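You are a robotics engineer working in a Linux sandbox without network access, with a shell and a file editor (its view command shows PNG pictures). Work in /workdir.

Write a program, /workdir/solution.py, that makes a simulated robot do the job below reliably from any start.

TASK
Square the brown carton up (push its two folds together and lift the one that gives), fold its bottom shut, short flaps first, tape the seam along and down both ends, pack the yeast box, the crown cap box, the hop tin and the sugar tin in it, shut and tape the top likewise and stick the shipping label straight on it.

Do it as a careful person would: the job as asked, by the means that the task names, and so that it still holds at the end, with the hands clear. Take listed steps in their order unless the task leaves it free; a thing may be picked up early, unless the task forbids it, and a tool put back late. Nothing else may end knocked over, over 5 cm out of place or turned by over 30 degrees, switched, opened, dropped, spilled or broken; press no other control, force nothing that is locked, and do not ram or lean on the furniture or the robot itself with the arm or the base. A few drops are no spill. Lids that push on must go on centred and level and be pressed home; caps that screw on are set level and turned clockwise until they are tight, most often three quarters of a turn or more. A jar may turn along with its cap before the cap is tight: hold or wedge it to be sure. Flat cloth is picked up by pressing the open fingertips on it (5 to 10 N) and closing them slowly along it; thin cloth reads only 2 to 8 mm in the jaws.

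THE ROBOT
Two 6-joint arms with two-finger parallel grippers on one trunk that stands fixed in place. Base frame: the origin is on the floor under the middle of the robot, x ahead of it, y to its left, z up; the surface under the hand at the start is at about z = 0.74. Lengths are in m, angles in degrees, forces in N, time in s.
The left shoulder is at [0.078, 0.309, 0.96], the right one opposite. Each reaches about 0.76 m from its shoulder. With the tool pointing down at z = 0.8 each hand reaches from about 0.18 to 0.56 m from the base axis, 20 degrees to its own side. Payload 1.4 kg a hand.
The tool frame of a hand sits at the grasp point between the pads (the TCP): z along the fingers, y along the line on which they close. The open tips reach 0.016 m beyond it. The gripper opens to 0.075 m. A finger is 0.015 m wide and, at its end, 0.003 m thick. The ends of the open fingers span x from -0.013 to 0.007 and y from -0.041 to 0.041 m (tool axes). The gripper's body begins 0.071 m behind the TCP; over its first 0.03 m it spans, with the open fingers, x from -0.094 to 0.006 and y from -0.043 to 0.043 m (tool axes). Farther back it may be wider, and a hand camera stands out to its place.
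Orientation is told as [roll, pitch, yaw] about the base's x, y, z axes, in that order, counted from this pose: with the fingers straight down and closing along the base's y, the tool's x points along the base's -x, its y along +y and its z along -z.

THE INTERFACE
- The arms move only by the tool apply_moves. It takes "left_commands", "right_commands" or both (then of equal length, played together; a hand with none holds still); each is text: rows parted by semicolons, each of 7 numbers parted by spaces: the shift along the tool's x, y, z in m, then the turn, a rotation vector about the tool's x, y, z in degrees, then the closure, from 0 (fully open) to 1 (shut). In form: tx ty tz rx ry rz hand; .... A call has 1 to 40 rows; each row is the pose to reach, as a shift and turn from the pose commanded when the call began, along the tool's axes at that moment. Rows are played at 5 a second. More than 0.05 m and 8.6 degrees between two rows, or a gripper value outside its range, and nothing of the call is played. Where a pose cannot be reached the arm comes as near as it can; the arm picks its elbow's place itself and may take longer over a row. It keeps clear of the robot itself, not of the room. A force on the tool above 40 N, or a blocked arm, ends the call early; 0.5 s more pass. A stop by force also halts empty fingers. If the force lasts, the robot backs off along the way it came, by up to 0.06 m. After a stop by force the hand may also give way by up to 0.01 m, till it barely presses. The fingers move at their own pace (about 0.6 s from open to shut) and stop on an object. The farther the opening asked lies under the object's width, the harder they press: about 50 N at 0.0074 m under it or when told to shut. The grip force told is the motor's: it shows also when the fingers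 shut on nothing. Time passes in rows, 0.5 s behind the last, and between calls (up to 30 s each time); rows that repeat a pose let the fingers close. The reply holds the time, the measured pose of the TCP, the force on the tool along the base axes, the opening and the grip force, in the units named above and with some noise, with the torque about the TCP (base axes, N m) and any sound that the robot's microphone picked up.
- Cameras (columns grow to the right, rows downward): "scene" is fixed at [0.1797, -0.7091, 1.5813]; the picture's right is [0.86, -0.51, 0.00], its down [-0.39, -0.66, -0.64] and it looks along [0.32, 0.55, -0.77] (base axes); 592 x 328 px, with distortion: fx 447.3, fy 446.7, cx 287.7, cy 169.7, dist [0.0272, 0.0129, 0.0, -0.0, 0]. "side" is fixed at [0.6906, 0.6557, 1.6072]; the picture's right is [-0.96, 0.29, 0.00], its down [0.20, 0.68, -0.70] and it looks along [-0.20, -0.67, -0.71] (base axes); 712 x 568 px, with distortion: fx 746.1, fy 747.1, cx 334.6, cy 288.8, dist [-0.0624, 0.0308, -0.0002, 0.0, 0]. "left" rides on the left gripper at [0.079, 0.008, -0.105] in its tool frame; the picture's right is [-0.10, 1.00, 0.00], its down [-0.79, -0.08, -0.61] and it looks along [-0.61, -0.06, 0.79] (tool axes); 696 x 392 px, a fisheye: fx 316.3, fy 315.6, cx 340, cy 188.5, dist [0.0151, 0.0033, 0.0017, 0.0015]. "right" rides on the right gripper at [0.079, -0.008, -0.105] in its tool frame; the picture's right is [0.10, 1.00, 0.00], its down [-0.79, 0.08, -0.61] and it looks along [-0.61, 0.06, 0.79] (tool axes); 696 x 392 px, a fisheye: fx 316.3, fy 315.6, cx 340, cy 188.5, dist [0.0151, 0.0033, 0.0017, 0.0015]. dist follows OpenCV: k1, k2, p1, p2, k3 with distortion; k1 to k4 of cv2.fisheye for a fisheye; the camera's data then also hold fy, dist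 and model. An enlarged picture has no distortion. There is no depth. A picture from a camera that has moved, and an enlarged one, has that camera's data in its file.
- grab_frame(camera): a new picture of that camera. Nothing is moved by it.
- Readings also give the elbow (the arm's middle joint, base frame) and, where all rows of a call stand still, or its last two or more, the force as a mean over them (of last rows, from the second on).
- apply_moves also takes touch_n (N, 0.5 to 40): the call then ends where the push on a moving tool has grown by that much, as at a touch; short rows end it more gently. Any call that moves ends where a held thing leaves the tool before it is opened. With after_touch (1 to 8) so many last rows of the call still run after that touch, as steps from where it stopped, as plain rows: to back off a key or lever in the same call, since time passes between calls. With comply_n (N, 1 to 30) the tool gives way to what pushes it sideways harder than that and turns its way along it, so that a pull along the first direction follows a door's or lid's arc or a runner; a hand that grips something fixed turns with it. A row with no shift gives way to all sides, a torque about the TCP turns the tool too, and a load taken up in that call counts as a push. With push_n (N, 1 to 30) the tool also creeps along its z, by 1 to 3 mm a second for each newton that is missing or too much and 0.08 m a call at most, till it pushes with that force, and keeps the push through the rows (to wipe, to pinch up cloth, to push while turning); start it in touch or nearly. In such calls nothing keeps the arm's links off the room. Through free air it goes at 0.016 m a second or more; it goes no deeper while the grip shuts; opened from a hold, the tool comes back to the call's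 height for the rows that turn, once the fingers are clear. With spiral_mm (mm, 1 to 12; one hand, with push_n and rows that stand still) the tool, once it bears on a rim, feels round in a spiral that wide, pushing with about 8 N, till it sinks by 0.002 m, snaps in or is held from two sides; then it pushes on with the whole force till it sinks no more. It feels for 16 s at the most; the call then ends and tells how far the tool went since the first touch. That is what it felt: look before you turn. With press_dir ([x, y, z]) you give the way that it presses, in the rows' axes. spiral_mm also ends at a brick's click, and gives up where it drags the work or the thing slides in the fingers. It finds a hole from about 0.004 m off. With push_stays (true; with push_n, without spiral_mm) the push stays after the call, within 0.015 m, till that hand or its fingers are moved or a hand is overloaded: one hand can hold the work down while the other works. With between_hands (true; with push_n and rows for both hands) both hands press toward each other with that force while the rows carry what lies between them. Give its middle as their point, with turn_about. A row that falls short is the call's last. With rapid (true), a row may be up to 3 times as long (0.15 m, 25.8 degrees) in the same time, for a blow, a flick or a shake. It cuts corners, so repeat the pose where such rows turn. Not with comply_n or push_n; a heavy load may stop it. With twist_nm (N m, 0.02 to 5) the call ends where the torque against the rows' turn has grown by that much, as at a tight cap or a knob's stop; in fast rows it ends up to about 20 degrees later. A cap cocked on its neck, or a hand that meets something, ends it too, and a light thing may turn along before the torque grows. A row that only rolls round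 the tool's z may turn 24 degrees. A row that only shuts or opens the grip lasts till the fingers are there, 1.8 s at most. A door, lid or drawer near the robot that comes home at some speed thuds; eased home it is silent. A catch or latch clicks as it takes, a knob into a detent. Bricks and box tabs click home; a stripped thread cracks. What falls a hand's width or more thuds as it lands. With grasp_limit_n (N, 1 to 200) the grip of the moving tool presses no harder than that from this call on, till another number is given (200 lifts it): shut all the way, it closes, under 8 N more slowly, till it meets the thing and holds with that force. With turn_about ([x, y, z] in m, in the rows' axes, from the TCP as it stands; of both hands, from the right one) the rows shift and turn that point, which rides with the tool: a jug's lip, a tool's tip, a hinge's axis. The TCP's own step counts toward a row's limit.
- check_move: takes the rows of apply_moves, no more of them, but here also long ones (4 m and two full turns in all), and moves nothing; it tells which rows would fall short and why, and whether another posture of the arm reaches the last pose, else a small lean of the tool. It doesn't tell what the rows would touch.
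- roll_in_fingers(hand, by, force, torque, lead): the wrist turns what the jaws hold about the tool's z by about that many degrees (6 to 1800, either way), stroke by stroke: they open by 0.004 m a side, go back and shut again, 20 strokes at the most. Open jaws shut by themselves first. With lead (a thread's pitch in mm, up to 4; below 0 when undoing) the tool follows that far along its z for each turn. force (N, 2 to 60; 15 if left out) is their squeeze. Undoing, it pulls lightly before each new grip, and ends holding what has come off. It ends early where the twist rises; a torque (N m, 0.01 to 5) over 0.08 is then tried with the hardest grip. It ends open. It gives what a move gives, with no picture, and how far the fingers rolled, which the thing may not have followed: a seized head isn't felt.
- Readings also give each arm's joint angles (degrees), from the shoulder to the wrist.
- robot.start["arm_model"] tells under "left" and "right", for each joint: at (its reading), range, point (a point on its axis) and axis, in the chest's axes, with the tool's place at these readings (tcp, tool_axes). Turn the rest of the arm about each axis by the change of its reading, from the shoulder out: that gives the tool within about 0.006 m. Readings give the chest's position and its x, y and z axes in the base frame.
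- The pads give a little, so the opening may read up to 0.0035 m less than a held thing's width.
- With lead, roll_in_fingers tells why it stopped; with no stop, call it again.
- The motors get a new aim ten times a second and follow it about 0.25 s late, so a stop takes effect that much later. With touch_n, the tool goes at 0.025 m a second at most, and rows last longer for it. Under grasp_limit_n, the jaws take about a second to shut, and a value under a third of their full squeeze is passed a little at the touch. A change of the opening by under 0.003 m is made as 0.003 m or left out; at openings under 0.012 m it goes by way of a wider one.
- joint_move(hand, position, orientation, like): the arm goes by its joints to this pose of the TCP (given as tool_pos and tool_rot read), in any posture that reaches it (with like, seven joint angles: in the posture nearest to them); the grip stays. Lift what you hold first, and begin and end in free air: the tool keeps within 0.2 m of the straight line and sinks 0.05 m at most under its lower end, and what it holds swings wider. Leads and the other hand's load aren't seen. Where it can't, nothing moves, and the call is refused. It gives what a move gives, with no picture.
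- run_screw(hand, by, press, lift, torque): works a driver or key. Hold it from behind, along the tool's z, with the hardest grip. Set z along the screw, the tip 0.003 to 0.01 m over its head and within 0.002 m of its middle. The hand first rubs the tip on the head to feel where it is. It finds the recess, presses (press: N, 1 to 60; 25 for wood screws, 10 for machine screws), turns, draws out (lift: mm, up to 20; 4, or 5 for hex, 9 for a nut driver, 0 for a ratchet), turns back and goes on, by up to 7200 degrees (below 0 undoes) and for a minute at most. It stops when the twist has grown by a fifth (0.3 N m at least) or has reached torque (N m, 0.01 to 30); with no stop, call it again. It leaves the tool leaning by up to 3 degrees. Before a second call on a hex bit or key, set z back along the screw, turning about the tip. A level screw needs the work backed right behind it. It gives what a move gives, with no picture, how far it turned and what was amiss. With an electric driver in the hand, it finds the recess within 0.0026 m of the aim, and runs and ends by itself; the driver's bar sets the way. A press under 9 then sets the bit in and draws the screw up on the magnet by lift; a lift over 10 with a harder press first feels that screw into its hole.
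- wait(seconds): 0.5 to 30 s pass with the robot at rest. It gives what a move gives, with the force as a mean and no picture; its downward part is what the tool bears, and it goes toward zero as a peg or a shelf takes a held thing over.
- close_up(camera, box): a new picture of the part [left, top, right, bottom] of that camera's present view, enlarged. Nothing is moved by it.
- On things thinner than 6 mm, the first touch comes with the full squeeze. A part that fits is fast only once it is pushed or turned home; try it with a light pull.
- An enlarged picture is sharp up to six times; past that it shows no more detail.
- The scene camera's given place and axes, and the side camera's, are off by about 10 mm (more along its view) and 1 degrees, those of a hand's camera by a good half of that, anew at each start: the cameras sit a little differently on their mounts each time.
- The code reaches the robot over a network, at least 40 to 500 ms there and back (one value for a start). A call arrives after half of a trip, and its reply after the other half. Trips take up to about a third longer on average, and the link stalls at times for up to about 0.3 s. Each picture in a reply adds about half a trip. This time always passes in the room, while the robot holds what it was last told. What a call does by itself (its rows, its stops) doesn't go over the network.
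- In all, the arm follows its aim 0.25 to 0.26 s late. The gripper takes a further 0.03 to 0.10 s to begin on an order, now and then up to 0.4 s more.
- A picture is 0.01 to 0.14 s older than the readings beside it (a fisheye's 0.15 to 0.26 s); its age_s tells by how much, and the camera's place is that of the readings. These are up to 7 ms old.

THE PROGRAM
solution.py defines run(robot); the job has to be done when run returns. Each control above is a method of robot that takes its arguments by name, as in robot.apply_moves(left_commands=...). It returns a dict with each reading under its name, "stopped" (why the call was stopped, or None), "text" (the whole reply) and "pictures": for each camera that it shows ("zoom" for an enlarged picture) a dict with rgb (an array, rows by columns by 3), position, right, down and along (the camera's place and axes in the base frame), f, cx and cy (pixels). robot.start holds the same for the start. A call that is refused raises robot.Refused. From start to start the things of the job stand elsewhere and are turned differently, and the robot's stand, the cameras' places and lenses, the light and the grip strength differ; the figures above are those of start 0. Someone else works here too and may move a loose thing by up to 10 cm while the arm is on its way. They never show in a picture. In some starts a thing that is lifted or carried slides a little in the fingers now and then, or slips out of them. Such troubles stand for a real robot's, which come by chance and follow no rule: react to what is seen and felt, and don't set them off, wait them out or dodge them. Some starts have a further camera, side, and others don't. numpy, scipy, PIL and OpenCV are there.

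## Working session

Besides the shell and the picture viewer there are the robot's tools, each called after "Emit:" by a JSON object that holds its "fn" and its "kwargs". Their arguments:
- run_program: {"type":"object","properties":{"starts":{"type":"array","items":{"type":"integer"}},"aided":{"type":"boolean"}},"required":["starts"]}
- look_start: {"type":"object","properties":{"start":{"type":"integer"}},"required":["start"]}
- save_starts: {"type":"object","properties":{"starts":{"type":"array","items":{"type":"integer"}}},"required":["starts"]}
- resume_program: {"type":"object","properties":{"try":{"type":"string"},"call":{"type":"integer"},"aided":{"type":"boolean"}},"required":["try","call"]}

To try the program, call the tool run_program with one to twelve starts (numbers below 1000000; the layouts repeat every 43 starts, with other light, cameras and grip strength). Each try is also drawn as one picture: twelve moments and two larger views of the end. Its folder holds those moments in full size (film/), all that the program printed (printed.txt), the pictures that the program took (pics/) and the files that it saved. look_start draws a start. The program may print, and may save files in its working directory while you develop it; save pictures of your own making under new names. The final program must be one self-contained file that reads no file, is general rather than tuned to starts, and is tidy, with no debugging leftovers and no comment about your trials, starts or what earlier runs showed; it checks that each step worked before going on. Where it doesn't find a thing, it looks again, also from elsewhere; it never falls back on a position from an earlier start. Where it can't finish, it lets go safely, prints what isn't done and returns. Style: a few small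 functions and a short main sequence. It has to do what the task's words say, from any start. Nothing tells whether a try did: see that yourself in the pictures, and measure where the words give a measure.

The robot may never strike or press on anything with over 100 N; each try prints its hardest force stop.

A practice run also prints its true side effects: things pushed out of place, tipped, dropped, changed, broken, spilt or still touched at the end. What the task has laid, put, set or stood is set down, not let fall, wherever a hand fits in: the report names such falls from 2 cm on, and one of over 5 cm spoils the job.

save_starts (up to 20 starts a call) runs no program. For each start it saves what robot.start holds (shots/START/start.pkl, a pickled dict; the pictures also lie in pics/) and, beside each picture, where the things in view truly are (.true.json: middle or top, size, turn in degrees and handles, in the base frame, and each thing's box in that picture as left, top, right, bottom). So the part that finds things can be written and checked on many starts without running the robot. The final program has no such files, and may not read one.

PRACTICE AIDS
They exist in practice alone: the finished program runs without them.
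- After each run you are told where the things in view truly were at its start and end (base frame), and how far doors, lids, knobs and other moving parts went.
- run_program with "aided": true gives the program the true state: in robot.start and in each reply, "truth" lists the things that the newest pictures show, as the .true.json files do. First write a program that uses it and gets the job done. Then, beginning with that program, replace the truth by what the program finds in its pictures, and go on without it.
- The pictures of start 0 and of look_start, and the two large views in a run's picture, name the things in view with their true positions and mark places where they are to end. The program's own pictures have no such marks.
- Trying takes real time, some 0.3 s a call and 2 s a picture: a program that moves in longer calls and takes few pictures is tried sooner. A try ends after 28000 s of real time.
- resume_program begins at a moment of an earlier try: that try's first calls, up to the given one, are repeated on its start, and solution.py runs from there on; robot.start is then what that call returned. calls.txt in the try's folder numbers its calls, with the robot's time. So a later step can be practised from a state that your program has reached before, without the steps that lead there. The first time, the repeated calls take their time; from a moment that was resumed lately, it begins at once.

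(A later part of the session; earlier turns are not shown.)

Emit:
{"fn": "run_program", "kwargs": {"starts": [130,131,132,133,134,135,136,137,138,139,140,141], "aided": false}}

```text
start 130: the program ran to its end; ended at 1149 s after 556 calls; force stops 0; side effects: none; picture: runs/075_start130/film.png
truly, at the start (base frame, m): yeast box middle [0.424, 0.321, 0.755], turned 61.0 degrees; brown carton inside top [0.442, -0.015, 0.828], turned -103.0 degrees; crown cap box middle [0.319, 0.368, 0.76], turned 13.0 degrees; hop tin middle [0.55, 0.253, 0.76], turned 65.0 degrees; sugar tin middle [0.54, 0.36, 0.759], turned -50.0 degrees; shipping label middle [0.676, -0.269, 0.815], turned -113.0 degrees; brown carton back bottom flap middle [0.357, -0.171, 0.752], turned to 0.0 degrees (shut 90.0, open 0.0); brown carton front bottom flap middle [0.394, -0.005, 0.742], turned to 0.0 degrees (shut 90.0, open 0.0); brown carton right bottom flap middle [0.353, -0.206, 0.745], turned to -0.0 degrees (shut 90.0, open 0.0); brown carton left bottom flap middle [0.405, 0.029, 0.749], turned to 0.0 degrees (shut 90.0, open 0.0); brown carton back wall middle [0.449, -0.191, 0.752], turned to 178.0 degrees (shut 90.0, open 0.0); brown carton left wall middle [0.493, 0.009, 0.749], turned to 2.0 degrees (shut 90.0, open 0.0); brown carton back top flap middle [0.54, -0.211, 0.752], turned to 0.0 degrees (shut 90.0, open 0.0); brown carton front top flap middle [0.577, -0.045, 0.742], turned to 0.0 degrees (shut 90.0, open 0.0); brown carton left top flap middle [0.581, -0.01, 0.749], turned to 0.0 degrees (shut 90.0, open 0.0); red tape gun middle [0.449, -0.448, 0.769], turned 5.0 degrees
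truly, at the end (base frame, m): brown carton middle [0.436, 0.021, 0.792], turned -92.0 degrees; yeast box middle [0.32, 0.019, 0.762], turned -92.0 degrees; brown carton inside top [0.349, 0.024, 0.748], turned -92.0 degrees; crown cap box middle [0.314, 0.298, 0.766], turned 16.0 degrees; hop tin middle [0.279, 0.463, 0.76], turned 65.0 degrees; sugar tin middle [0.54, 0.36, 0.759], turned -50.0 degrees; shipping label middle [0.676, -0.269, 0.815], turned -113.0 degrees; brown carton left top flap middle [0.353, 0.143, 0.882], turned to 0.0 degrees (shut 90.0, open 0.0); brown carton right top flap middle [0.345, -0.102, 0.882], turned to -1.4 degrees (shut 90.0, open 0.0); brown carton back top flap middle [0.25, 0.022, 0.884], turned to -16.8 degrees (shut 90.0, open 0.0); brown carton left wall middle [0.353, 0.143, 0.792], turned to 87.8 degrees (shut 90.0, open 0.0); brown carton right wall middle [0.344, -0.101, 0.792], turned to 87.8 degrees (shut 90.0, open 0.0); brown carton front top flap middle [0.449, 0.02, 0.884], turned to -17.6 degrees (shut 90.0, open 0.0); brown carton back wall middle [0.262, 0.021, 0.792], turned to 92.2 degrees (shut 90.0, open 0.0); brown carton left bottom flap middle [0.353, 0.1, 0.746], turned to 90.0 degrees (shut 90.0, open 0.0); brown carton right bottom flap middle [0.344, -0.058, 0.746], turned to 90.0 degrees (shut 90.0, open 0.0)
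truly, parts that move: brown carton back bottom flap turns from 90 (shut) to 0 (open) degrees: 0 at the start, -40.6 to 90.4 on the way, 90.2 at the end; brown carton front bottom flap turns from 90 (shut) to 0 (open) degrees: 0 at the start, -33.4 to 90.4 on the way, 90.2 at the end; brown carton right bottom flap turns from 90 (shut) to 0 (open) degrees: -0 at the start, -4.1 to 157.3 on the way, 90 at the end; brown carton left bottom flap turns from 90 (shut) to 0 (open) degrees: 0 at the start, -4.5 to 157.2 on the way, 90 at the end; brown carton back wall turns from 90 (shut) to 0 (open) degrees: 178 at the start, 47.8 to 178 on the way, 92.2 at the end; brown carton left wall turns from 90 (shut) to 0 (open) degrees: 2 at the start, 1.9 to 132.2 on the way, 87.8 at the end; brown carton back top flap turns from 90 (shut) to 0 (open) degrees: 0 at the start, -36.3 to 1 on the way, -16.8 at the end; brown carton front top flap turns from 90 (shut) to 0 (open) degrees: 0 at the start, -37.6 to 2 on the way, -17.6 at the end
Trouble in packing: the crown cap box was not found again
Trouble in packing: the crown cap box could not be gripped
Trouble in packing: the crown cap box was not found again
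Trouble in packing: the crown cap box could not be gripped
Trouble in packing: the crown cap box could not be gripped
Trouble in packing: the crown cap box could not be gripped
Not done: packing, folding the short top flaps, folding the long top flaps, taping the top, putting the tape gun back, sticking the label on

start 131: the program ran to its end; ended at 878 s after 483 calls; force stops 0; side effects: none; picture: runs/075_start131/film.png
truly, at the start (base frame, m): brown carton middle [0.496, 0.079, 0.742], turned -99.0 degrees; yeast box middle [0.494, 0.394, 0.755], turned 126.0 degrees; brown carton inside top [0.452, 0.086, 0.828], turned -99.0 degrees; crown cap box middle [0.531, 0.267, 0.76], turned 29.0 degrees; hop tin middle [0.261, 0.242, 0.76], turned 68.0 degrees; sugar tin middle [0.365, 0.364, 0.759], turned -146.0 degrees; shipping label middle [0.602, -0.32, 0.815], turned -124.0 degrees; brown carton back bottom flap middle [0.377, -0.075, 0.752], turned to 0.0 degrees (shut 90.0, open 0.0); brown carton right bottom flap middle [0.376, -0.11, 0.745], turned to -0.0 degrees (shut 90.0, open 0.0); brown carton front bottom flap middle [0.404, 0.093, 0.742], turned to 0.0 degrees (shut 90.0, open 0.0); brown carton back wall middle [0.47, -0.089, 0.752], turned to 178.0 degrees (shut 90.0, open 0.0); brown carton left bottom flap middle [0.413, 0.127, 0.749], turned to 0.0 degrees (shut 90.0, open 0.0); brown carton right wall middle [0.465, -0.124, 0.745], turned to 2.0 degrees (shut 90.0, open 0.0); brown carton left wall middle [0.502, 0.113, 0.749], turned to 2.0 degrees (shut 90.0, open 0.0); brown carton back top flap middle [0.563, -0.104, 0.752], turned to 0.0 degrees (shut 90.0, open 0.0); brown carton right top flap middle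 [0.553, -0.138, 0.745], turned to -0.0 degrees (shut 90.0, open 0.0)
truly, at the end (base frame, m): brown carton middle [0.448, 0.109, 0.792], turned -15.0 degrees; yeast box middle [0.427, -0.011, 0.762], turned 166.0 degrees; brown carton inside top [0.426, 0.025, 0.748], turned -15.0 degrees; crown cap box middle [0.44, 0.051, 0.765], turned -15.0 degrees; hop tin middle [0.42, -0.011, 0.797], turned 23.0 degrees; sugar tin middle [0.439, 0.051, 0.804], turned -161.0 degrees; shipping label middle [0.442, 0.062, 0.845], turned -107.0 degrees; brown carton left top flap middle [0.353, 0.047, 0.835], turned to 95.2 degrees (shut 90.0, open 0.0); brown carton front top flap middle [0.437, 0.068, 0.843], turned to 90.4 degrees (shut 90.0, open 0.0); brown carton left wall middle [0.311, 0.056, 0.792], turned to 87.7 degrees (shut 90.0, open 0.0); brown carton back top flap middle [0.421, -0.018, 0.843], turned to 90.2 degrees (shut 90.0, open 0.0); brown carton back wall middle [0.41, -0.06, 0.792], turned to 92.3 degrees (shut 90.0, open 0.0); red tape gun middle [0.396, -0.451, 0.769], turned 5.0 degrees; brown carton left bottom flap middle [0.353, 0.047, 0.745], turned to 89.7 degrees (shut 90.0, open 0.0); brown carton right top flap middle [0.505, 0.003, 0.835], turned to 94.9 degrees (shut 90.0, open 0.0); brown carton front bottom flap middle [0.437, 0.068, 0.742], turned to 90.0 degrees (shut 90.0, open 0.0)
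truly, parts that move: brown carton back bottom flap turns from 90 (shut) to 0 (open) degrees: 0 at the start, -38.7 to 90.4 on the way, 90 at the end; brown carton right bottom flap turns from 90 (shut) to 0 (open) degrees: -0 at the start, -3.2 to 157.2 on the way, 89.7 at the end; brown carton front bottom flap turns from 90 (shut) to 0 (open) degrees: 0 at the start, -34.5 to 90.4 on the way, 90 at the end; brown carton back wall turns from 90 (shut) to 0 (open) degrees: 178 at the start, 48.1 to 178 on the way, 92.3 at the end; brown carton left bottom flap turns from 90 (shut) to 0 (open) degrees: 0 at the start, -5.2 to 157.3 on the way, 89.7 at the end; brown carton right wall turns from 90 (shut) to 0 (open) degrees: 2 at the start, 2 to 131.9 on the way, 87.7 at the end; brown carton left wall turns from 90 (shut) to 0 (open) degrees: 2 at the start, 1.9 to 131.9 on the way, 87.7 at the end; brown carton back top flap turns from 90 (shut) to 0 (open) degrees: 0 at the start, -31.5 to 90.4 on the way, 90.2 at the end
Trouble in taping the bottom: stopped in row 7 (right hand): the held thing left the tool; the commanded pose is now the measured one
The carton is packed, taped and labelled.

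start 132: the program ran to its end; ended at 196 s after 163 calls; force stops 0; side effects: none; picture: runs/075_start132/film.png
truly, at the start (base frame, m): brown carton middle [0.33, 0.075, 0.742], turned -90.0 degrees; yeast box middle [0.226, 0.296, 0.755], turned 98.0 degrees; brown carton inside top [0.285, 0.075, 0.828], turned -90.0 degrees; crown cap box middle [0.295, 0.454, 0.76], turned -67.0 degrees; hop tin middle [0.445, 0.276, 0.76], turned 141.0 degrees; sugar tin middle [0.546, 0.201, 0.759], turned -51.0 degrees; shipping label middle [0.515, -0.28, 0.815], turned -90.0 degrees; brown carton back bottom flap middle [0.236, -0.095, 0.752], turned to 0.0 degrees (shut 90.0, open 0.0); brown carton front bottom flap middle [0.236, 0.075, 0.742], turned to 0.0 degrees (shut 90.0, open 0.0); brown carton back wall middle [0.33, -0.095, 0.752], turned to 178.0 degrees (shut 90.0, open 0.0); brown carton left bottom flap middle [0.24, 0.11, 0.749], turned to 0.0 degrees (shut 90.0, open 0.0); brown carton left wall middle [0.33, 0.11, 0.749], turned to 2.0 degrees (shut 90.0, open 0.0); brown carton back top flap middle [0.424, -0.095, 0.752], turned to 0.0 degrees (shut 90.0, open 0.0); brown carton front top flap middle [0.424, 0.075, 0.742], turned to 0.0 degrees (shut 90.0, open 0.0); brown carton left top flap middle [0.42, 0.11, 0.749], turned to 0.0 degrees (shut 90.0, open 0.0); brown carton right top flap middle [0.42, -0.13, 0.745], turned to -0.0 degrees (shut 90.0, open 0.0)
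truly, at the end (base frame, m): brown carton middle [0.33, 0.075, 0.742], turned -90.0 degrees; yeast box middle [0.226, 0.296, 0.755], turned 98.0 degrees; brown carton inside top [0.285, 0.075, 0.828], turned -90.0 degrees; crown cap box middle [0.295, 0.454, 0.76], turned -67.0 degrees; hop tin middle [0.445, 0.276, 0.76], turned 141.0 degrees; sugar tin middle [0.546, 0.201, 0.759], turned -51.0 degrees; shipping label middle [0.515, -0.28, 0.815], turned -90.0 degrees; red tape gun middle [0.349, -0.398, 0.769], turned 5.0 degrees; brown carton right wall middle [0.33, -0.13, 0.745], turned to 2.0 degrees (shut 90.0, open 0.0); brown carton right bottom flap middle [0.24, -0.13, 0.745], turned to -0.0 degrees (shut 90.0, open 0.0); brown carton left bottom flap middle [0.24, 0.11, 0.749], turned to 0.0 degrees (shut 90.0, open 0.0); brown carton left wall middle [0.33, 0.11, 0.749], turned to 2.0 degrees (shut 90.0, open 0.0); brown carton back wall middle [0.33, -0.095, 0.752], turned to 178.0 degrees (shut 90.0, open 0.0); brown carton back bottom flap middle [0.236, -0.095, 0.752], turned to 0.0 degrees (shut 90.0, open 0.0); brown carton right top flap middle [0.42, -0.13, 0.745], turned to -0.0 degrees (shut 90.0, open 0.0); brown carton left top flap middle [0.42, 0.11, 0.749], turned to 0.0 degrees (shut 90.0, open 0.0)
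truly, parts that move: brown carton back bottom flap turns from 90 (shut) to 0 (open) degrees: 0 at the start, 0 to 0 on the way, 0 at the end; brown carton front bottom flap turns from 90 (shut) to 0 (open) degrees: 0 at the start, 0 to 0 on the way, 0 at the end; brown carton back wall turns from 90 (shut) to 0 (open) degrees: 178 at the start, 178 to 178 on the way, 178 at the end; brown carton left bottom flap turns from 90 (shut) to 0 (open) degrees: 0 at the start, 0 to 0 on the way, 0 at the end; brown carton left wall turns from 90 (shut) to 0 (open) degrees: 2 at the start, 2 to 2 on the way, 2 at the end; brown carton back top flap turns from 90 (shut) to 0 (open) degrees: 0 at the start, 0 to 0 on the way, 0 at the end; brown carton front top flap turns from 90 (shut) to 0 (open) degrees: 0 at the start, 0 to 0 on the way, 0 at the end; brown carton left top flap turns from 90 (shut) to 0 (open) degrees: 0 at the start, 0 to 0 on the way, 0 at the end
Trouble in making room: the yeast box was not found again
Trouble in making room: the yeast box was not found again
Trouble in making room: the yeast box was not found again
Trouble in making room: the yeast box was not found again
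Trouble in making room: the yeast box was not found again
Trouble in making room: the yeast box was not found again
Not done: making room, squaring the carton up, opening the long bottom flaps out, folding the short bottom flaps, folding the long bottom flaps, taping the bottom, turning the carton over, opening the long top flaps out, packing, folding the short top flaps, folding the long top flaps, taping the top, putting the tape gun back, sticking the label on

start 133: the program ran to its end; ended at 1126 s after 557 calls; force stops 0; side effects: none; picture: runs/075_start133/film.png
truly, at the start (base frame, m): brown carton middle [0.43, -0.088, 0.742], turned -68.0 degrees; yeast box middle [0.35, 0.218, 0.755], turned 94.0 degrees; brown carton inside top [0.388, -0.104, 0.828], turned -68.0 degrees; crown cap box middle [0.487, 0.205, 0.76], turned -67.0 degrees; hop tin middle [0.619, 0.16, 0.76], turned 2.0 degrees; sugar tin middle [0.398, 0.351, 0.759], turned -2.0 degrees; shipping label middle [0.67, -0.387, 0.815], turned -113.0 degrees; brown carton front bottom flap middle [0.343, -0.123, 0.742], turned to 0.0 degrees (shut 90.0, open 0.0); brown carton left bottom flap middle [0.333, -0.089, 0.749], turned to 0.0 degrees (shut 90.0, open 0.0); brown carton back bottom flap middle [0.406, -0.28, 0.752], turned to 0.0 degrees (shut 90.0, open 0.0); brown carton left wall middle [0.417, -0.055, 0.749], turned to 2.0 degrees (shut 90.0, open 0.0); brown carton back wall middle [0.493, -0.246, 0.752], turned to 178.0 degrees (shut 90.0, open 0.0); brown carton front top flap middle [0.517, -0.053, 0.742], turned to 0.0 degrees (shut 90.0, open 0.0); brown carton left top flap middle [0.5, -0.022, 0.749], turned to 0.0 degrees (shut 90.0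, open 0.0); brown carton back top flap middle [0.58, -0.211, 0.752], turned to 0.0 degrees (shut 90.0, open 0.0); red tape gun middle [0.449, -0.498, 0.769], turned 5.0 degrees
truly, at the end (base frame, m): brown carton middle [0.448, 0.002, 0.792], turned -91.0 degrees; yeast box middle [0.326, 0.001, 0.762], turned 90.0 degrees; brown carton inside top [0.361, 0.003, 0.748], turned -91.0 degrees; crown cap box middle [0.391, -0.004, 0.767], turned -90.0 degrees; hop tin middle [0.326, 0.001, 0.797], turned -89.0 degrees; sugar tin middle [0.396, 0.372, 0.764], turned -1.0 degrees; shipping label middle [0.67, -0.387, 0.815], turned -113.0 degrees; brown carton left top flap middle [0.363, 0.122, 0.882], turned to 0.0 degrees (shut 90.0, open 0.0); brown carton right top flap middle [0.359, -0.123, 0.882], turned to -0.6 degrees (shut 90.0, open 0.0); brown carton left wall middle [0.363, 0.122, 0.792], turned to 87.8 degrees (shut 90.0, open 0.0); brown carton right wall middle [0.359, -0.122, 0.792], turned to 87.8 degrees (shut 90.0, open 0.0); brown carton back top flap middle [0.264, -0.002, 0.885], turned to -13.9 degrees (shut 90.0, open 0.0); brown carton front top flap middle [0.459, 0.002, 0.885], turned to -14.8 degrees (shut 90.0, open 0.0); brown carton left bottom flap middle [0.364, 0.078, 0.746], turned to 89.9 degrees (shut 90.0, open 0.0); brown carton right bottom flap middle [0.358, -0.079, 0.746], turned to 89.9 degrees (shut 90.0, open 0.0); brown carton back wall middle [0.274, -0.002, 0.792], turned to 92.2 degrees (shut 90.0, open 0.0)
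truly, parts that move: brown carton front bottom flap turns from 90 (shut) to 0 (open) degrees: 0 at the start, -32 to 90.4 on the way, 90.2 at the end; brown carton left bottom flap turns from 90 (shut) to 0 (open) degrees: 0 at the start, -5.1 to 157 on the way, 89.9 at the end; brown carton back bottom flap turns from 90 (shut) to 0 (open) degrees: 0 at the start, -38.9 to 90.4 on the way, 90.1 at the end; brown carton left wall turns from 90 (shut) to 0 (open) degrees: 2 at the start, 2 to 130.7 on the way, 87.8 at the end; brown carton back wall turns from 90 (shut) to 0 (open) degrees: 178 at the start, 49.3 to 178 on the way, 92.2 at the end; brown carton front top flap turns from 90 (shut) to 0 (open) degrees: 0 at the start, -32.8 to 1.9 on the way, -14.8 at the end; brown carton left top flap turns from 90 (shut) to 0 (open) degrees: 0 at the start, 0 to 0 on the way, 0 at the end; brown carton back top flap turns from 90 (shut) to 0 (open) degrees: 0 at the start, -31.3 to 0.9 on the way, -13.9 at the end
Trouble in packing: stopped in row 9 (left hand): the held thing left the tool; the commanded pose is now the measured one
Trouble in packing: the sugar tin could not be gripped
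Trouble in packing: the sugar tin was not found again
Trouble in packing: the sugar tin was not found again
Trouble in packing: the sugar tin was not found again
Trouble in packing: the sugar tin was not found again
Not done: packing, folding the short top flaps, folding the long top flaps, taping the top, putting the tape gun back, sticking the label on

start 134: the program ran to its end; ended at 857 s after 472 calls; force stops 0; side effects: none; picture: runs/075_start134/film.png
truly, at the start (base frame, m): brown carton middle [0.48, -0.025, 0.742], turned -90.0 degrees; yeast box middle [0.635, 0.355, 0.755], turned -146.0 degrees; brown carton inside top [0.435, -0.025, 0.828], turned -90.0 degrees; crown cap box middle [0.475, 0.292, 0.76], turned 67.0 degrees; hop tin middle [0.674, 0.058, 0.76], turned -66.0 degrees; sugar tin middle [0.636, 0.208, 0.759], turned 87.0 degrees; shipping label middle [0.665, -0.38, 0.815], turned -90.0 degrees; brown carton back bottom flap middle [0.386, -0.195, 0.752], turned to 0.0 degrees (shut 90.0, open 0.0); brown carton front bottom flap middle [0.386, -0.025, 0.742], turned to 0.0 degrees (shut 90.0, open 0.0); brown carton left bottom flap middle [0.39, 0.01, 0.749], turned to 0.0 degrees (shut 90.0, open 0.0); brown carton back wall middle [0.48, -0.195, 0.752], turned to 178.0 degrees (shut 90.0, open 0.0); brown carton left wall middle [0.48, 0.01, 0.749], turned to 2.0 degrees (shut 90.0, open 0.0); brown carton back top flap middle [0.574, -0.195, 0.752], turned to 0.0 degrees (shut 90.0, open 0.0); brown carton front top flap middle [0.574, -0.025, 0.742], turned to 0.0 degrees (shut 90.0, open 0.0); brown carton left top flap middle [0.57, 0.01, 0.749], turned to 0.0 degrees (shut 90.0, open 0.0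)
truly, at the end (base frame, m): brown carton middle [0.448, 0.104, 0.792], turned -17.0 degrees; yeast box middle [0.415, -0.014, 0.762], turned 164.0 degrees; brown carton inside top [0.423, 0.02, 0.748], turned -17.0 degrees; crown cap box middle [0.438, 0.048, 0.765], turned -16.0 degrees; hop tin middle [0.418, -0.012, 0.797], turned -70.0 degrees; sugar tin middle [0.438, 0.05, 0.804], turned 68.0 degrees; shipping label middle [0.442, 0.058, 0.845], turned -108.0 degrees; brown carton left top flap middle [0.351, 0.043, 0.835], turned to 95.2 degrees (shut 90.0, open 0.0); brown carton front top flap middle [0.435, 0.062, 0.843], turned to 90.0 degrees (shut 90.0, open 0.0); brown carton left wall middle [0.309, 0.054, 0.792], turned to 87.7 degrees (shut 90.0, open 0.0); brown carton back top flap middle [0.417, -0.023, 0.843], turned to 90.1 degrees (shut 90.0, open 0.0); brown carton back wall middle [0.405, -0.065, 0.792], turned to 92.3 degrees (shut 90.0, open 0.0); brown carton left bottom flap middle [0.351, 0.043, 0.745], turned to 89.7 degrees (shut 90.0, open 0.0); brown carton right top flap middle [0.501, -0.004, 0.836], turned to 94.6 degrees (shut 90.0, open 0.0); brown carton front bottom flap middle [0.435, 0.062, 0.742], turned to 90.0 degrees (shut 90.0, open 0.0); brown carton back bottom flap middle [0.417, -0.023, 0.742], turned to 90.0 degrees (shut 90.0, open 0.0)
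truly, parts that move: brown carton back bottom flap turns from 90 (shut) to 0 (open) degrees: 0 at the start, -39 to 90.4 on the way, 90 at the end; brown carton front bottom flap turns from 90 (shut) to 0 (open) degrees: 0 at the start, -26.9 to 90.4 on the way, 90 at the end; brown carton left bottom flap turns from 90 (shut) to 0 (open) degrees: 0 at the start, -5.7 to 156.7 on the way, 89.7 at the end; brown carton back wall turns from 90 (shut) to 0 (open) degrees: 178 at the start, 48.9 to 178 on the way, 92.3 at the end; brown carton left wall turns from 90 (shut) to 0 (open) degrees: 2 at the start, 2 to 131.1 on the way, 87.7 at the end; brown carton back top flap turns from 90 (shut) to 0 (open) degrees: 0 at the start, -30.4 to 90.5 on the way, 90.1 at the end; brown carton front top flap turns from 90 (shut) to 0 (open) degrees: 0 at the start, -38.3 to 90.4 on the way, 90 at the end; brown carton left top flap turns from 90 (shut) to 0 (open) degrees: 0 at the start, 0 to 157.2 on the way, 95.2 at the end
The carton is packed, taped and labelled.

start 135: the program ran to its end; ended at 932 s after 464 calls; force stops 0; side effects: none; picture: runs/075_start135/film.png
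truly, at the start (base frame, m): brown carton middle [0.457, 0.091, 0.742], turned -95.0 degrees; yeast box middle [0.438, 0.269, 0.755], turned 177.0 degrees; brown carton inside top [0.412, 0.095, 0.828], turned -95.0 degrees; crown cap box middle [0.63, 0.472, 0.76], turned -12.0 degrees; hop tin middle [0.529, 0.369, 0.76], turned 61.0 degrees; sugar tin middle [0.655, 0.28, 0.759], turned 105.0 degrees; shipping label middle [0.796, -0.194, 0.815], turned -111.0 degrees; brown carton back bottom flap middle [0.349, -0.07, 0.752], turned to 0.0 degrees (shut 90.0, open 0.0); brown carton right bottom flap middle [0.35, -0.106, 0.745], turned to -0.0 degrees (shut 90.0, open 0.0); brown carton back wall middle [0.442, -0.078, 0.752], turned to 178.0 degrees (shut 90.0, open 0.0); brown carton front bottom flap middle [0.363, 0.099, 0.742], turned to 0.0 degrees (shut 90.0, open 0.0); brown carton right wall middle [0.439, -0.113, 0.745], turned to 2.0 degrees (shut 90.0, open 0.0); brown carton left bottom flap middle [0.37, 0.134, 0.749], turned to 0.0 degrees (shut 90.0, open 0.0); brown carton left wall middle [0.46, 0.126, 0.749], turned to 2.0 degrees (shut 90.0, open 0.0); brown carton back top flap middle [0.536, -0.086, 0.752], turned to 0.0 degrees (shut 90.0, open 0.0); brown carton right top flap middle [0.529, -0.121, 0.745], turned to -0.0 degrees (shut 90.0, open 0.0)
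truly, at the end (base frame, m): brown carton middle [0.457, 0.104, 0.792], turned -16.0 degrees; yeast box middle [0.426, -0.014, 0.762], turned 165.0 degrees; brown carton inside top [0.433, 0.02, 0.748], turned -16.0 degrees; crown cap box middle [0.45, 0.047, 0.766], turned -15.0 degrees; hop tin middle [0.43, -0.013, 0.797], turned -15.0 degrees; sugar tin middle [0.451, 0.047, 0.805], turned 89.0 degrees; shipping label middle [0.451, 0.054, 0.845], turned -108.0 degrees; brown carton left top flap middle [0.361, 0.042, 0.835], turned to 95.2 degrees (shut 90.0, open 0.0); brown carton front top flap middle [0.445, 0.062, 0.843], turned to 90.4 degrees (shut 90.0, open 0.0); brown carton left wall middle [0.319, 0.053, 0.792], turned to 87.7 degrees (shut 90.0, open 0.0); brown carton back top flap middle [0.427, -0.024, 0.843], turned to 90.2 degrees (shut 90.0, open 0.0); brown carton back wall middle [0.415, -0.065, 0.792], turned to 92.3 degrees (shut 90.0, open 0.0); brown carton left bottom flap middle [0.361, 0.042, 0.745], turned to 89.7 degrees (shut 90.0, open 0.0); red tape gun middle [0.498, -0.403, 0.769], turned 4.0 degrees; brown carton right top flap middle [0.511, -0.004, 0.835], turned to 95.2 degrees (shut 90.0, open 0.0); brown carton front bottom flap middle [0.445, 0.062, 0.742], turned to 90.0 degrees (shut 90.0, open 0.0)
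truly, parts that move: brown carton back bottom flap turns from 90 (shut) to 0 (open) degrees: 0 at the start, -38.5 to 90.4 on the way, 90 at the end; brown carton right bottom flap turns from 90 (shut) to 0 (open) degrees: -0 at the start, -4.1 to 158 on the way, 89.7 at the end; brown carton back wall turns from 90 (shut) to 0 (open) degrees: 178 at the start, 47.2 to 178 on the way, 92.3 at the end; brown carton front bottom flap turns from 90 (shut) to 0 (open) degrees: 0 at the start, -36 to 90.4 on the way, 90 at the end; brown carton right wall turns from 90 (shut) to 0 (open) degrees: 2 at the start, 2 to 132.8 on the way, 87.7 at the end; brown carton left bottom flap turns from 90 (shut) to 0 (open) degrees: 0 at the start, -6.1 to 157.5 on the way, 89.7 at the end; brown carton left wall turns from 90 (shut) to 0 (open) degrees: 2 at the start, 2 to 132.8 on the way, 87.7 at the end; brown carton back top flap turns from 90 (shut) to 0 (open) degrees: 0 at the start, -33.5 to 90.4 on the way, 90.2 at the end
The carton is packed, taped and labelled.

start 136: the program ran to its end; ended at 1016 s after 466 calls; force stops 0; side effects: none; picture: runs/075_start136/film.png
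truly, at the start (base frame, m): brown carton middle [0.468, 0.017, 0.742], turned -97.0 degrees; yeast box middle [0.445, 0.225, 0.755], turned 130.0 degrees; brown carton inside top [0.424, 0.022, 0.828], turned -97.0 degrees; crown cap box middle [0.271, 0.264, 0.76], turned 101.0 degrees; hop tin middle [0.486, 0.321, 0.76], turned -80.0 degrees; sugar tin middle [0.589, 0.197, 0.759], turned 114.0 degrees; shipping label middle [0.677, -0.335, 0.815], turned -55.0 degrees; brown carton back bottom flap middle [0.355, -0.141, 0.752], turned to 0.0 degrees (shut 90.0, open 0.0); brown carton front bottom flap middle [0.375, 0.028, 0.742], turned to 0.0 degrees (shut 90.0, open 0.0); brown carton left bottom flap middle [0.383, 0.062, 0.749], turned to 0.0 degrees (shut 90.0, open 0.0); brown carton right bottom flap middle [0.355, -0.176, 0.745], turned to -0.0 degrees (shut 90.0, open 0.0); brown carton back wall middle [0.448, -0.152, 0.752], turned to 178.0 degrees (shut 90.0, open 0.0); brown carton left wall middle [0.472, 0.052, 0.749], turned to 2.0 degrees (shut 90.0, open 0.0); brown carton right wall middle [0.444, -0.187, 0.745], turned to 2.0 degrees (shut 90.0, open 0.0); brown carton back top flap middle [0.541, -0.163, 0.752], turned to 0.0 degrees (shut 90.0, open 0.0); brown carton front top flap middle [0.561, 0.006, 0.742], turned to 0.0 degrees (shut 90.0, open 0.0)
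truly, at the end (base frame, m): brown carton middle [0.443, 0.108, 0.792], turned -16.0 degrees; brown carton inside top [0.418, 0.025, 0.748], turned -16.0 degrees; crown cap box middle [0.433, 0.051, 0.765], turned -17.0 degrees; hop tin middle [0.416, -0.011, 0.797], turned -96.0 degrees; sugar tin middle [0.433, 0.052, 0.805], turned 98.0 degrees; shipping label middle [0.437, 0.064, 0.845], turned -108.0 degrees; brown carton left top flap middle [0.346, 0.048, 0.835], turned to 95.6 degrees (shut 90.0, open 0.0); brown carton front top flap middle [0.43, 0.066, 0.843], turned to 90.4 degrees (shut 90.0, open 0.0); brown carton left wall middle [0.304, 0.058, 0.792], turned to 87.7 degrees (shut 90.0, open 0.0); brown carton back top flap middle [0.412, -0.019, 0.843], turned to 90.1 degrees (shut 90.0, open 0.0); brown carton back wall middle [0.4, -0.06, 0.792], turned to 92.3 degrees (shut 90.0, open 0.0); red tape gun middle [0.398, -0.451, 0.769], turned 5.0 degrees; brown carton left bottom flap middle [0.346, 0.047, 0.745], turned to 89.7 degrees (shut 90.0, open 0.0); brown carton front bottom flap middle [0.43, 0.066, 0.742], turned to 90.0 degrees (shut 90.0, open 0.0); brown carton right top flap middle [0.496, 0.0, 0.835], turned to 95.1 degrees (shut 90.0, open 0.0); brown carton back bottom flap middle [0.412, -0.019, 0.742], turned to 90.0 degrees (shut 90.0, open 0.0)
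truly, parts that move: brown carton back bottom flap turns from 90 (shut) to 0 (open) degrees: 0 at the start, -36.8 to 90.4 on the way, 90 at the end; brown carton front bottom flap turns from 90 (shut) to 0 (open) degrees: 0 at the start, -34.1 to 90.4 on the way, 90 at the end; brown carton left bottom flap turns from 90 (shut) to 0 (open) degrees: 0 at the start, -5.4 to 157.5 on the way, 89.7 at the end; brown carton right bottom flap turns from 90 (shut) to 0 (open) degrees: -0 at the start, -3.8 to 157.1 on the way, 89.7 at the end; brown carton back wall turns from 90 (shut) to 0 (open) degrees: 178 at the start, 49.3 to 178 on the way, 92.3 at the end; brown carton left wall turns from 90 (shut) to 0 (open) degrees: 2 at the start, 2 to 130.7 on the way, 87.7 at the end; brown carton right wall turns from 90 (shut) to 0 (open) degrees: 2 at the start, 2 to 130.7 on the way, 87.7 at the end; brown carton back top flap turns from 90 (shut) to 0 (open) degrees: 0 at the start, -34.2 to 90.4 on the way, 90.1 at the end
The carton is packed, taped and labelled.

start 137: the program ran to its end; ended at 1027 s after 500 calls; force stops 0; side effects: none; picture: runs/075_start137/film.png
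truly, at the start (base frame, m): brown carton middle [0.38, 0.025, 0.742], turned -90.0 degrees; yeast box middle [0.347, 0.226, 0.755], turned 36.0 degrees; brown carton inside top [0.335, 0.025, 0.828], turned -90.0 degrees; crown cap box middle [0.239, 0.373, 0.76], turned 145.0 degrees; hop tin middle [0.586, 0.04, 0.76], turned -139.0 degrees; sugar tin middle [0.471, 0.241, 0.759], turned -167.0 degrees; shipping label middle [0.565, -0.33, 0.815], turned -90.0 degrees; brown carton back bottom flap middle [0.286, -0.145, 0.752], turned to 0.0 degrees (shut 90.0, open 0.0); brown carton back wall middle [0.38, -0.145, 0.752], turned to 178.0 degrees (shut 90.0, open 0.0); brown carton front bottom flap middle [0.286, 0.025, 0.742], turned to 0.0 degrees (shut 90.0, open 0.0); brown carton left bottom flap middle [0.29, 0.06, 0.749], turned to 0.0 degrees (shut 90.0, open 0.0); brown carton left wall middle [0.38, 0.06, 0.749], turned to 2.0 degrees (shut 90.0, open 0.0); brown carton back top flap middle [0.474, -0.145, 0.752], turned to 0.0 degrees (shut 90.0, open 0.0); brown carton front top flap middle [0.474, 0.025, 0.742], turned to 0.0 degrees (shut 90.0, open 0.0); brown carton left top flap middle [0.47, 0.06, 0.749], turned to 0.0 degrees (shut 90.0, open 0.0); label feeder middle [0.591, -0.33, 0.777], turned -90.0 degrees
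truly, at the end (base frame, m): brown carton middle [0.45, 0.101, 0.792], turned -16.0 degrees; yeast box middle [0.421, -0.017, 0.762], turned -16.0 degrees; brown carton inside top [0.426, 0.018, 0.748], turned -16.0 degrees; crown cap box middle [0.439, 0.042, 0.765], turned 164.0 degrees; hop tin middle [0.422, -0.018, 0.797], turned -153.0 degrees; sugar tin middle [0.441, 0.043, 0.805], turned 133.0 degrees; shipping label middle [0.442, 0.055, 0.845], turned -108.0 degrees; brown carton left top flap middle [0.354, 0.04, 0.835], turned to 95.5 degrees (shut 90.0, open 0.0); brown carton front top flap middle [0.438, 0.059, 0.843], turned to 90.4 degrees (shut 90.0, open 0.0); brown carton left wall middle [0.312, 0.05, 0.792], turned to 87.7 degrees (shut 90.0, open 0.0); brown carton back top flap middle [0.42, -0.026, 0.843], turned to 90.1 degrees (shut 90.0, open 0.0); brown carton back wall middle [0.408, -0.068, 0.792], turned to 92.3 degrees (shut 90.0, open 0.0); red tape gun middle [0.394, -0.45, 0.769], turned 5.0 degrees; brown carton left bottom flap middle [0.354, 0.04, 0.745], turned to 89.7 degrees (shut 90.0, open 0.0); brown carton right top flap middle [0.504, -0.007, 0.835], turned to 95.0 degrees (shut 90.0, open 0.0); brown carton front bottom flap middle [0.438, 0.059, 0.742], turned to 90.0 degrees (shut 90.0, open 0.0)
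truly, parts that move: brown carton back bottom flap turns from 90 (shut) to 0 (open) degrees: 0 at the start, -36.9 to 90.4 on the way, 90 at the end; brown carton back wall turns from 90 (shut) to 0 (open) degrees: 178 at the start, 48.8 to 178 on the way, 92.3 at the end; brown carton front bottom flap turns from 90 (shut) to 0 (open) degrees: 0 at the start, -30.5 to 90.4 on the way, 90 at the end; brown carton left bottom flap turns from 90 (shut) to 0 (open) degrees: 0 at the start, -4.1 to 157.4 on the way, 89.7 at the end; brown carton left wall turns from 90 (shut) to 0 (open) degrees: 2 at the start, 1.9 to 131.2 on the way, 87.7 at the end; brown carton back top flap turns from 90 (shut) to 0 (open) degrees: 0 at the start, -32.6 to 90.4 on the way, 90.1 at the end; brown carton front top flap turns from 90 (shut) to 0 (open) degrees: 0 at the start, -33.4 to 90.4 on the way, 90.4 at the end; brown carton left top flap turns from 90 (shut) to 0 (open) degrees: 0 at the start, 0 to 157.7 on the way, 95.5 at the end
Trouble in putting the tape gun back: stopped in row 9 (right hand): the held thing left the tool; the commanded pose is now the measured one
The carton is packed, taped and labelled.

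start 138: the program ran to its end; ended at 1073 s after 527 calls; force stops 0; side effects: none; picture: runs/075_start138/film.png
truly, at the start (base frame, m): brown carton middle [0.461, 0.0, 0.742], turned -100.0 degrees; yeast box middle [0.372, 0.401, 0.755], turned 63.0 degrees; brown carton inside top [0.417, 0.007, 0.828], turned -100.0 degrees; crown cap box middle [0.5, 0.331, 0.76], turned -133.0 degrees; hop tin middle [0.566, 0.194, 0.76], turned 170.0 degrees; sugar tin middle [0.463, 0.428, 0.759], turned -166.0 degrees; shipping label middle [0.709, -0.298, 0.815], turned -91.0 degrees; brown carton back bottom flap middle [0.34, -0.152, 0.752], turned to 0.0 degrees (shut 90.0, open 0.0); brown carton right bottom flap middle [0.338, -0.187, 0.745], turned to -0.0 degrees (shut 90.0, open 0.0); brown carton front bottom flap middle [0.369, 0.016, 0.742], turned to 0.0 degrees (shut 90.0, open 0.0); brown carton back wall middle [0.433, -0.168, 0.752], turned to 178.0 degrees (shut 90.0, open 0.0); brown carton left bottom flap middle [0.378, 0.05, 0.749], turned to 0.0 degrees (shut 90.0, open 0.0); brown carton right wall middle [0.427, -0.203, 0.745], turned to 2.0 degrees (shut 90.0, open 0.0); brown carton left wall middle [0.467, 0.034, 0.749], turned to 2.0 degrees (shut 90.0, open 0.0); brown carton back top flap middle [0.525, -0.184, 0.752], turned to 0.0 degrees (shut 90.0, open 0.0); brown carton right top flap middle [0.515, -0.217, 0.745], turned to -0.0 degrees (shut 90.0, open 0.0)
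truly, at the end (base frame, m): brown carton middle [0.454, 0.108, 0.792], turned -17.0 degrees; yeast box middle [0.417, -0.008, 0.762], turned -17.0 degrees; brown carton inside top [0.428, 0.025, 0.748], turned -17.0 degrees; crown cap box middle [0.439, 0.051, 0.767], turned 163.0 degrees; hop tin middle [0.421, -0.01, 0.797], turned 153.0 degrees; sugar tin middle [0.442, 0.05, 0.806], turned 178.0 degrees; shipping label middle [0.448, 0.062, 0.845], turned -108.0 degrees; brown carton left top flap middle [0.356, 0.048, 0.835], turned to 95.0 degrees (shut 90.0, open 0.0); brown carton front top flap middle [0.441, 0.067, 0.843], turned to 90.4 degrees (shut 90.0, open 0.0); brown carton left wall middle [0.315, 0.059, 0.792], turned to 87.7 degrees (shut 90.0, open 0.0); brown carton back top flap middle [0.422, -0.019, 0.843], turned to 90.2 degrees (shut 90.0, open 0.0); brown carton back wall middle [0.409, -0.06, 0.792], turned to 92.3 degrees (shut 90.0, open 0.0); brown carton left bottom flap middle [0.357, 0.048, 0.745], turned to 89.7 degrees (shut 90.0, open 0.0); brown carton front bottom flap middle [0.441, 0.067, 0.742], turned to 90.0 degrees (shut 90.0, open 0.0); brown carton right top flap middle [0.506, 0.0, 0.835], turned to 95.2 degrees (shut 90.0, open 0.0); red tape gun middle [0.497, -0.451, 0.769], turned 5.0 degrees
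truly, parts that move: brown carton back bottom flap turns from 90 (shut) to 0 (open) degrees: 0 at the start, -38.6 to 90.4 on the way, 90 at the end; brown carton right bottom flap turns from 90 (shut) to 0 (open) degrees: -0 at the start, -2 to 157 on the way, 89.7 at the end; brown carton front bottom flap turns from 90 (shut) to 0 (open) degrees: 0 at the start, -33.3 to 90.4 on the way, 90 at the end; brown carton back wall turns from 90 (shut) to 0 (open) degrees: 178 at the start, 51 to 178 on the way, 92.3 at the end; brown carton left bottom flap turns from 90 (shut) to 0 (open) degrees: 0 at the start, -4.8 to 156.4 on the way, 89.7 at the end; brown carton right wall turns from 90 (shut) to 0 (open) degrees: 2 at the start, 2 to 129 on the way, 87.7 at the end; brown carton left wall turns from 90 (shut) to 0 (open) degrees: 2 at the start, 1.9 to 129 on the way, 87.7 at the end; brown carton back top flap turns from 90 (shut) to 0 (open) degrees: 0 at the start, -36.5 to 90.4 on the way, 90.2 at the end
Trouble in taping the top: the tape did not stick to the far end
The carton is packed, taped and labelled.

start 139: the program ran to its end; ended at 1025 s after 574 calls; force stops 0; side effects: none; picture: runs/075_start139/film.png
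truly, at the start (base frame, m): brown carton middle [0.385, -0.033, 0.742], turned -99.0 degrees; yeast box middle [0.272, 0.332, 0.755], turned -57.0 degrees; brown carton inside top [0.341, -0.027, 0.828], turned -99.0 degrees; crown cap box middle [0.542, 0.341, 0.76], turned -121.0 degrees; hop tin middle [0.428, 0.182, 0.76], turned 177.0 degrees; sugar tin middle [0.559, 0.13, 0.759], turned -15.0 degrees; shipping label middle [0.641, -0.322, 0.815], turned -95.0 degrees; brown carton back bottom flap middle [0.267, -0.187, 0.752], turned to 0.0 degrees (shut 90.0, open 0.0); brown carton back wall middle [0.36, -0.201, 0.752], turned to 178.0 degrees (shut 90.0, open 0.0); brown carton front bottom flap middle [0.293, -0.019, 0.742], turned to 0.0 degrees (shut 90.0, open 0.0); brown carton left bottom flap middle [0.302, 0.015, 0.749], turned to 0.0 degrees (shut 90.0, open 0.0); brown carton left wall middle [0.391, 0.001, 0.749], turned to 2.0 degrees (shut 90.0, open 0.0); brown carton right bottom flap middle [0.266, -0.223, 0.745], turned to -0.0 degrees (shut 90.0, open 0.0); brown carton right wall middle [0.354, -0.236, 0.745], turned to 2.0 degrees (shut 90.0, open 0.0); brown carton back top flap middle [0.453, -0.215, 0.752], turned to 0.0 degrees (shut 90.0, open 0.0); brown carton front top flap middle [0.478, -0.048, 0.742], turned to 0.0 degrees (shut 90.0, open 0.0)
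truly, at the end (base frame, m): brown carton middle [0.456, 0.105, 0.792], turned -17.0 degrees; yeast box middle [0.424, -0.012, 0.762], turned -15.0 degrees; brown carton inside top [0.431, 0.022, 0.748], turned -17.0 degrees; crown cap box middle [0.442, 0.048, 0.767], turned 164.0 degrees; hop tin middle [0.423, -0.012, 0.797], turned 162.0 degrees; sugar tin middle [0.445, 0.046, 0.806], turned -31.0 degrees; shipping label middle [0.641, -0.322, 0.815], turned -95.0 degrees; red tape gun middle [0.351, -0.213, 0.769], turned -78.0 degrees; brown carton front top flap middle [0.446, 0.071, 0.869], turned to 53.2 degrees (shut 90.0, open 0.0); brown carton left top flap middle [0.359, 0.045, 0.835], turned to 95.0 degrees (shut 90.0, open 0.0); brown carton back top flap middle [0.422, -0.03, 0.869], turned to 53.5 degrees (shut 90.0, open 0.0); brown carton left wall middle [0.317, 0.055, 0.792], turned to 87.8 degrees (shut 90.0, open 0.0); brown carton back wall middle [0.412, -0.063, 0.792], turned to 92.2 degrees (shut 90.0, open 0.0); brown carton left bottom flap middle [0.359, 0.045, 0.745], turned to 89.7 degrees (shut 90.0, open 0.0); brown carton right top flap middle [0.509, -0.004, 0.836], turned to 94.7 degrees (shut 90.0, open 0.0); brown carton front bottom flap middle [0.443, 0.063, 0.742], turned to 90.0 degrees (shut 90.0, open 0.0)
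truly, parts that move: brown carton back bottom flap turns from 90 (shut) to 0 (open) degrees: 0 at the start, -35.9 to 90.4 on the way, 90 at the end; brown carton back wall turns from 90 (shut) to 0 (open) degrees: 178 at the start, 48 to 178 on the way, 92.2 at the end; brown carton front bottom flap turns from 90 (shut) to 0 (open) degrees: 0 at the start, -31.1 to 90.4 on the way, 90 at the end; brown carton left bottom flap turns from 90 (shut) to 0 (open) degrees: 0 at the start, -4.8 to 157.2 on the way, 89.7 at the end; brown carton left wall turns from 90 (shut) to 0 (open) degrees: 2 at the start, 2 to 132 on the way, 87.8 at the end; brown carton right bottom flap turns from 90 (shut) to 0 (open) degrees: -0 at the start, -3.5 to 156.9 on the way, 89.7 at the end; brown carton right wall turns from 90 (shut) to 0 (open) degrees: 2 at the start, 2 to 132 on the way, 87.8 at the end; brown carton back top flap turns from 90 (shut) to 0 (open) degrees: 0 at the start, -35 to 90.4 on the way, 53.5 at the end
Trouble in taping the top: stopped in row 30 (right hand): the held thing left the tool; the commanded pose is now the measured one
Trouble in taping the top: the tape gun was not found again
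Trouble in taping the top: the tape gun was not found again
Trouble in taping the top: the tape gun was not found again
Trouble in taping the top: the tape gun was not found again
Trouble in taping the top: the handle of the tape gun was missed
Trouble in letting go: stopped in row 1 (right hand): the arm was blocked (arm near the robot's body); the commanded pose is now the measured one
Trouble in putting the tape gun back: the tape gun was not found again
Trouble in putting the tape gun back: the tape gun was not found again
Not done: taping the top, putting the tape gun back, sticking the label on

start 140: the program ran to its end; ended at 905 s after 456 calls; force stops 0; side effects: none; picture: runs/075_start140/film.png
truly, at the start (base frame, m): brown carton middle [0.43, -0.025, 0.742], turned -90.0 degrees; yeast box middle [0.275, 0.177, 0.755], turned 89.0 degrees; brown carton inside top [0.385, -0.025, 0.828], turned -90.0 degrees; crown cap box middle [0.403, 0.369, 0.76], turned 118.0 degrees; hop tin middle [0.585, 0.265, 0.76], turned 73.0 degrees; sugar tin middle [0.405, 0.157, 0.759], turned 106.0 degrees; shipping label middle [0.615, -0.38, 0.815], turned -90.0 degrees; brown carton front bottom flap middle [0.336, -0.025, 0.742], turned to 0.0 degrees (shut 90.0, open 0.0); brown carton left bottom flap middle [0.34, 0.01, 0.749], turned to 0.0 degrees (shut 90.0, open 0.0); brown carton back bottom flap middle [0.336, -0.195, 0.752], turned to 0.0 degrees (shut 90.0, open 0.0); brown carton right bottom flap middle [0.34, -0.23, 0.745], turned to -0.0 degrees (shut 90.0, open 0.0); brown carton left wall middle [0.43, 0.01, 0.749], turned to 2.0 degrees (shut 90.0, open 0.0); brown carton back wall middle [0.43, -0.195, 0.752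], turned to 178.0 degrees (shut 90.0, open 0.0); brown carton right wall middle [0.43, -0.23, 0.745], turned to 2.0 degrees (shut 90.0, open 0.0); brown carton left top flap middle [0.52, 0.01, 0.749], turned to 0.0 degrees (shut 90.0, open 0.0); brown carton front top flap middle [0.524, -0.025, 0.742], turned to 0.0 degrees (shut 90.0, open 0.0)
truly, at the end (base frame, m): brown carton middle [0.452, 0.106, 0.792], turned -16.0 degrees; brown carton inside top [0.428, 0.022, 0.748], turned -16.0 degrees; crown cap box middle [0.44, 0.047, 0.767], turned 165.0 degrees; hop tin middle [0.421, -0.014, 0.797], turned 176.0 degrees; shipping label middle [0.449, 0.062, 0.845], turned -108.0 degrees; brown carton left top flap middle [0.356, 0.044, 0.835], turned to 95.2 degrees (shut 90.0, open 0.0); brown carton front top flap middle [0.44, 0.064, 0.843], turned to 90.4 degrees (shut 90.0, open 0.0); brown carton left wall middle [0.314, 0.054, 0.792], turned to 87.7 degrees (shut 90.0, open 0.0); brown carton back top flap middle [0.423, -0.022, 0.843], turned to 90.2 degrees (shut 90.0, open 0.0); brown carton back wall middle [0.411, -0.063, 0.792], turned to 92.3 degrees (shut 90.0, open 0.0); brown carton left bottom flap middle [0.356, 0.044, 0.745], turned to 89.7 degrees (shut 90.0, open 0.0); brown carton right top flap middle [0.507, -0.002, 0.835], turned to 95.2 degrees (shut 90.0, open 0.0); brown carton front bottom flap middle [0.44, 0.064, 0.742], turned to 90.0 degrees (shut 90.0, open 0.0); red tape gun middle [0.446, -0.5, 0.769], turned 5.0 degrees; brown carton back bottom flap middle [0.423, -0.022, 0.742], turned to 90.0 degrees (shut 90.0, open 0.0)
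truly, parts that move: brown carton front bottom flap turns from 90 (shut) to 0 (open) degrees: 0 at the start, -33.2 to 90.4 on the way, 90 at the end; brown carton left bottom flap turns from 90 (shut) to 0 (open) degrees: 0 at the start, -5.1 to 157.5 on the way, 89.7 at the end; brown carton back bottom flap turns from 90 (shut) to 0 (open) degrees: 0 at the start, -40.9 to 90.4 on the way, 90 at the end; brown carton right bottom flap turns from 90 (shut) to 0 (open) degrees: -0 at the start, -3.9 to 157.5 on the way, 89.7 at the end; brown carton left wall turns from 90 (shut) to 0 (open) degrees: 2 at the start, 2 to 131.2 on the way, 87.7 at the end; brown carton back wall turns from 90 (shut) to 0 (open) degrees: 178 at the start, 48.8 to 178 on the way, 92.3 at the end; brown carton right wall turns from 90 (shut) to 0 (open) degrees: 2 at the start, 2 to 131.2 on the way, 87.7 at the end; brown carton left top flap turns from 90 (shut) to 0 (open) degrees: 0 at the start, 0 to 157.1 on the way, 95.2 at the end
The carton is packed, taped and labelled.

start 141: the program ran to its end; ended at 972 s after 531 calls; force stops 0; side effects: none; picture: runs/075_start141/film.png
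truly, at the start (base frame, m): brown carton middle [0.48, 0.075, 0.742], turned -90.0 degrees; yeast box middle [0.378, 0.305, 0.755], turned -171.0 degrees; brown carton inside top [0.435, 0.075, 0.828], turned -90.0 degrees; crown cap box middle [0.385, 0.469, 0.76], turned -155.0 degrees; hop tin middle [0.682, 0.282, 0.76], turned -85.0 degrees; sugar tin middle [0.568, 0.294, 0.759], turned 86.0 degrees; shipping label middle [0.665, -0.28, 0.815], turned -90.0 degrees; brown carton back bottom flap middle [0.386, -0.095, 0.752], turned to 0.0 degrees (shut 90.0, open 0.0); brown carton right bottom flap middle [0.39, -0.13, 0.745], turned to -0.0 degrees (shut 90.0, open 0.0); brown carton front bottom flap middle [0.386, 0.075, 0.742], turned to 0.0 degrees (shut 90.0, open 0.0); brown carton left bottom flap middle [0.39, 0.11, 0.749], turned to 0.0 degrees (shut 90.0, open 0.0); brown carton back wall middle [0.48, -0.095, 0.752], turned to 178.0 degrees (shut 90.0, open 0.0); brown carton left wall middle [0.48, 0.11, 0.749], turned to 2.0 degrees (shut 90.0, open 0.0); brown carton right wall middle [0.48, -0.13, 0.745], turned to 2.0 degrees (shut 90.0, open 0.0); brown carton left top flap middle [0.57, 0.11, 0.749], turned to 0.0 degrees (shut 90.0, open 0.0); brown carton back top flap middle [0.574, -0.095, 0.752], turned to 0.0 degrees (shut 90.0, open 0.0)
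truly, at the end (base frame, m): brown carton middle [0.452, 0.106, 0.792], turned -16.0 degrees; yeast box middle [0.42, -0.012, 0.762], turned 165.0 degrees; brown carton inside top [0.427, 0.023, 0.748], turned -16.0 degrees; crown cap box middle [0.44, 0.051, 0.767], turned 164.0 degrees; hop tin middle [0.421, -0.01, 0.797], turned -102.0 degrees; sugar tin middle [0.441, 0.053, 0.806], turned 10.0 degrees; shipping label middle [0.446, 0.058, 0.845], turned -108.0 degrees; brown carton left top flap middle [0.355, 0.046, 0.835], turned to 95.1 degrees (shut 90.0, open 0.0); brown carton front top flap middle [0.439, 0.065, 0.843], turned to 90.4 degrees (shut 90.0, open 0.0); brown carton left wall middle [0.313, 0.056, 0.792], turned to 87.7 degrees (shut 90.0, open 0.0); brown carton back top flap middle [0.421, -0.021, 0.843], turned to 90.2 degrees (shut 90.0, open 0.0); brown carton back wall middle [0.409, -0.062, 0.792], turned to 92.3 degrees (shut 90.0, open 0.0); brown carton left bottom flap middle [0.355, 0.046, 0.745], turned to 89.7 degrees (shut 90.0, open 0.0); red tape gun middle [0.497, -0.399, 0.769], turned 5.0 degrees; brown carton right top flap middle [0.506, -0.002, 0.835], turned to 95.4 degrees (shut 90.0, open 0.0); brown carton front bottom flap middle [0.439, 0.065, 0.742], turned to 90.0 degrees (shut 90.0, open 0.0)
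truly, parts that move: brown carton back bottom flap turns from 90 (shut) to 0 (open) degrees: 0 at the start, -41.1 to 90.4 on the way, 90 at the end; brown carton right bottom flap turns from 90 (shut) to 0 (open) degrees: -0 at the start, -4.1 to 157.4 on the way, 89.7 at the end; brown carton front bottom flap turns from 90 (shut) to 0 (open) degrees: 0 at the start, -34.5 to 90.4 on the way, 90 at the end; brown carton left bottom flap turns from 90 (shut) to 0 (open) degrees: 0 at the start, -5.7 to 156.7 on the way, 89.7 at the end; brown carton back wall turns from 90 (shut) to 0 (open) degrees: 178 at the start, 49.3 to 178 on the way, 92.3 at the end; brown carton left wall turns from 90 (shut) to 0 (open) degrees: 2 at the start, 2 to 130.7 on the way, 87.7 at the end; brown carton right wall turns from 90 (shut) to 0 (open) degrees: 2 at the start, 2 to 130.7 on the way, 87.7 at the end; brown carton left top flap turns from 90 (shut) to 0 (open) degrees: 0 at the start, 0 to 157 on the way, 95.1 at the end
Trouble in taping the bottom: the tape does not lie all along the seam
The carton is packed, taped and labelled.
```

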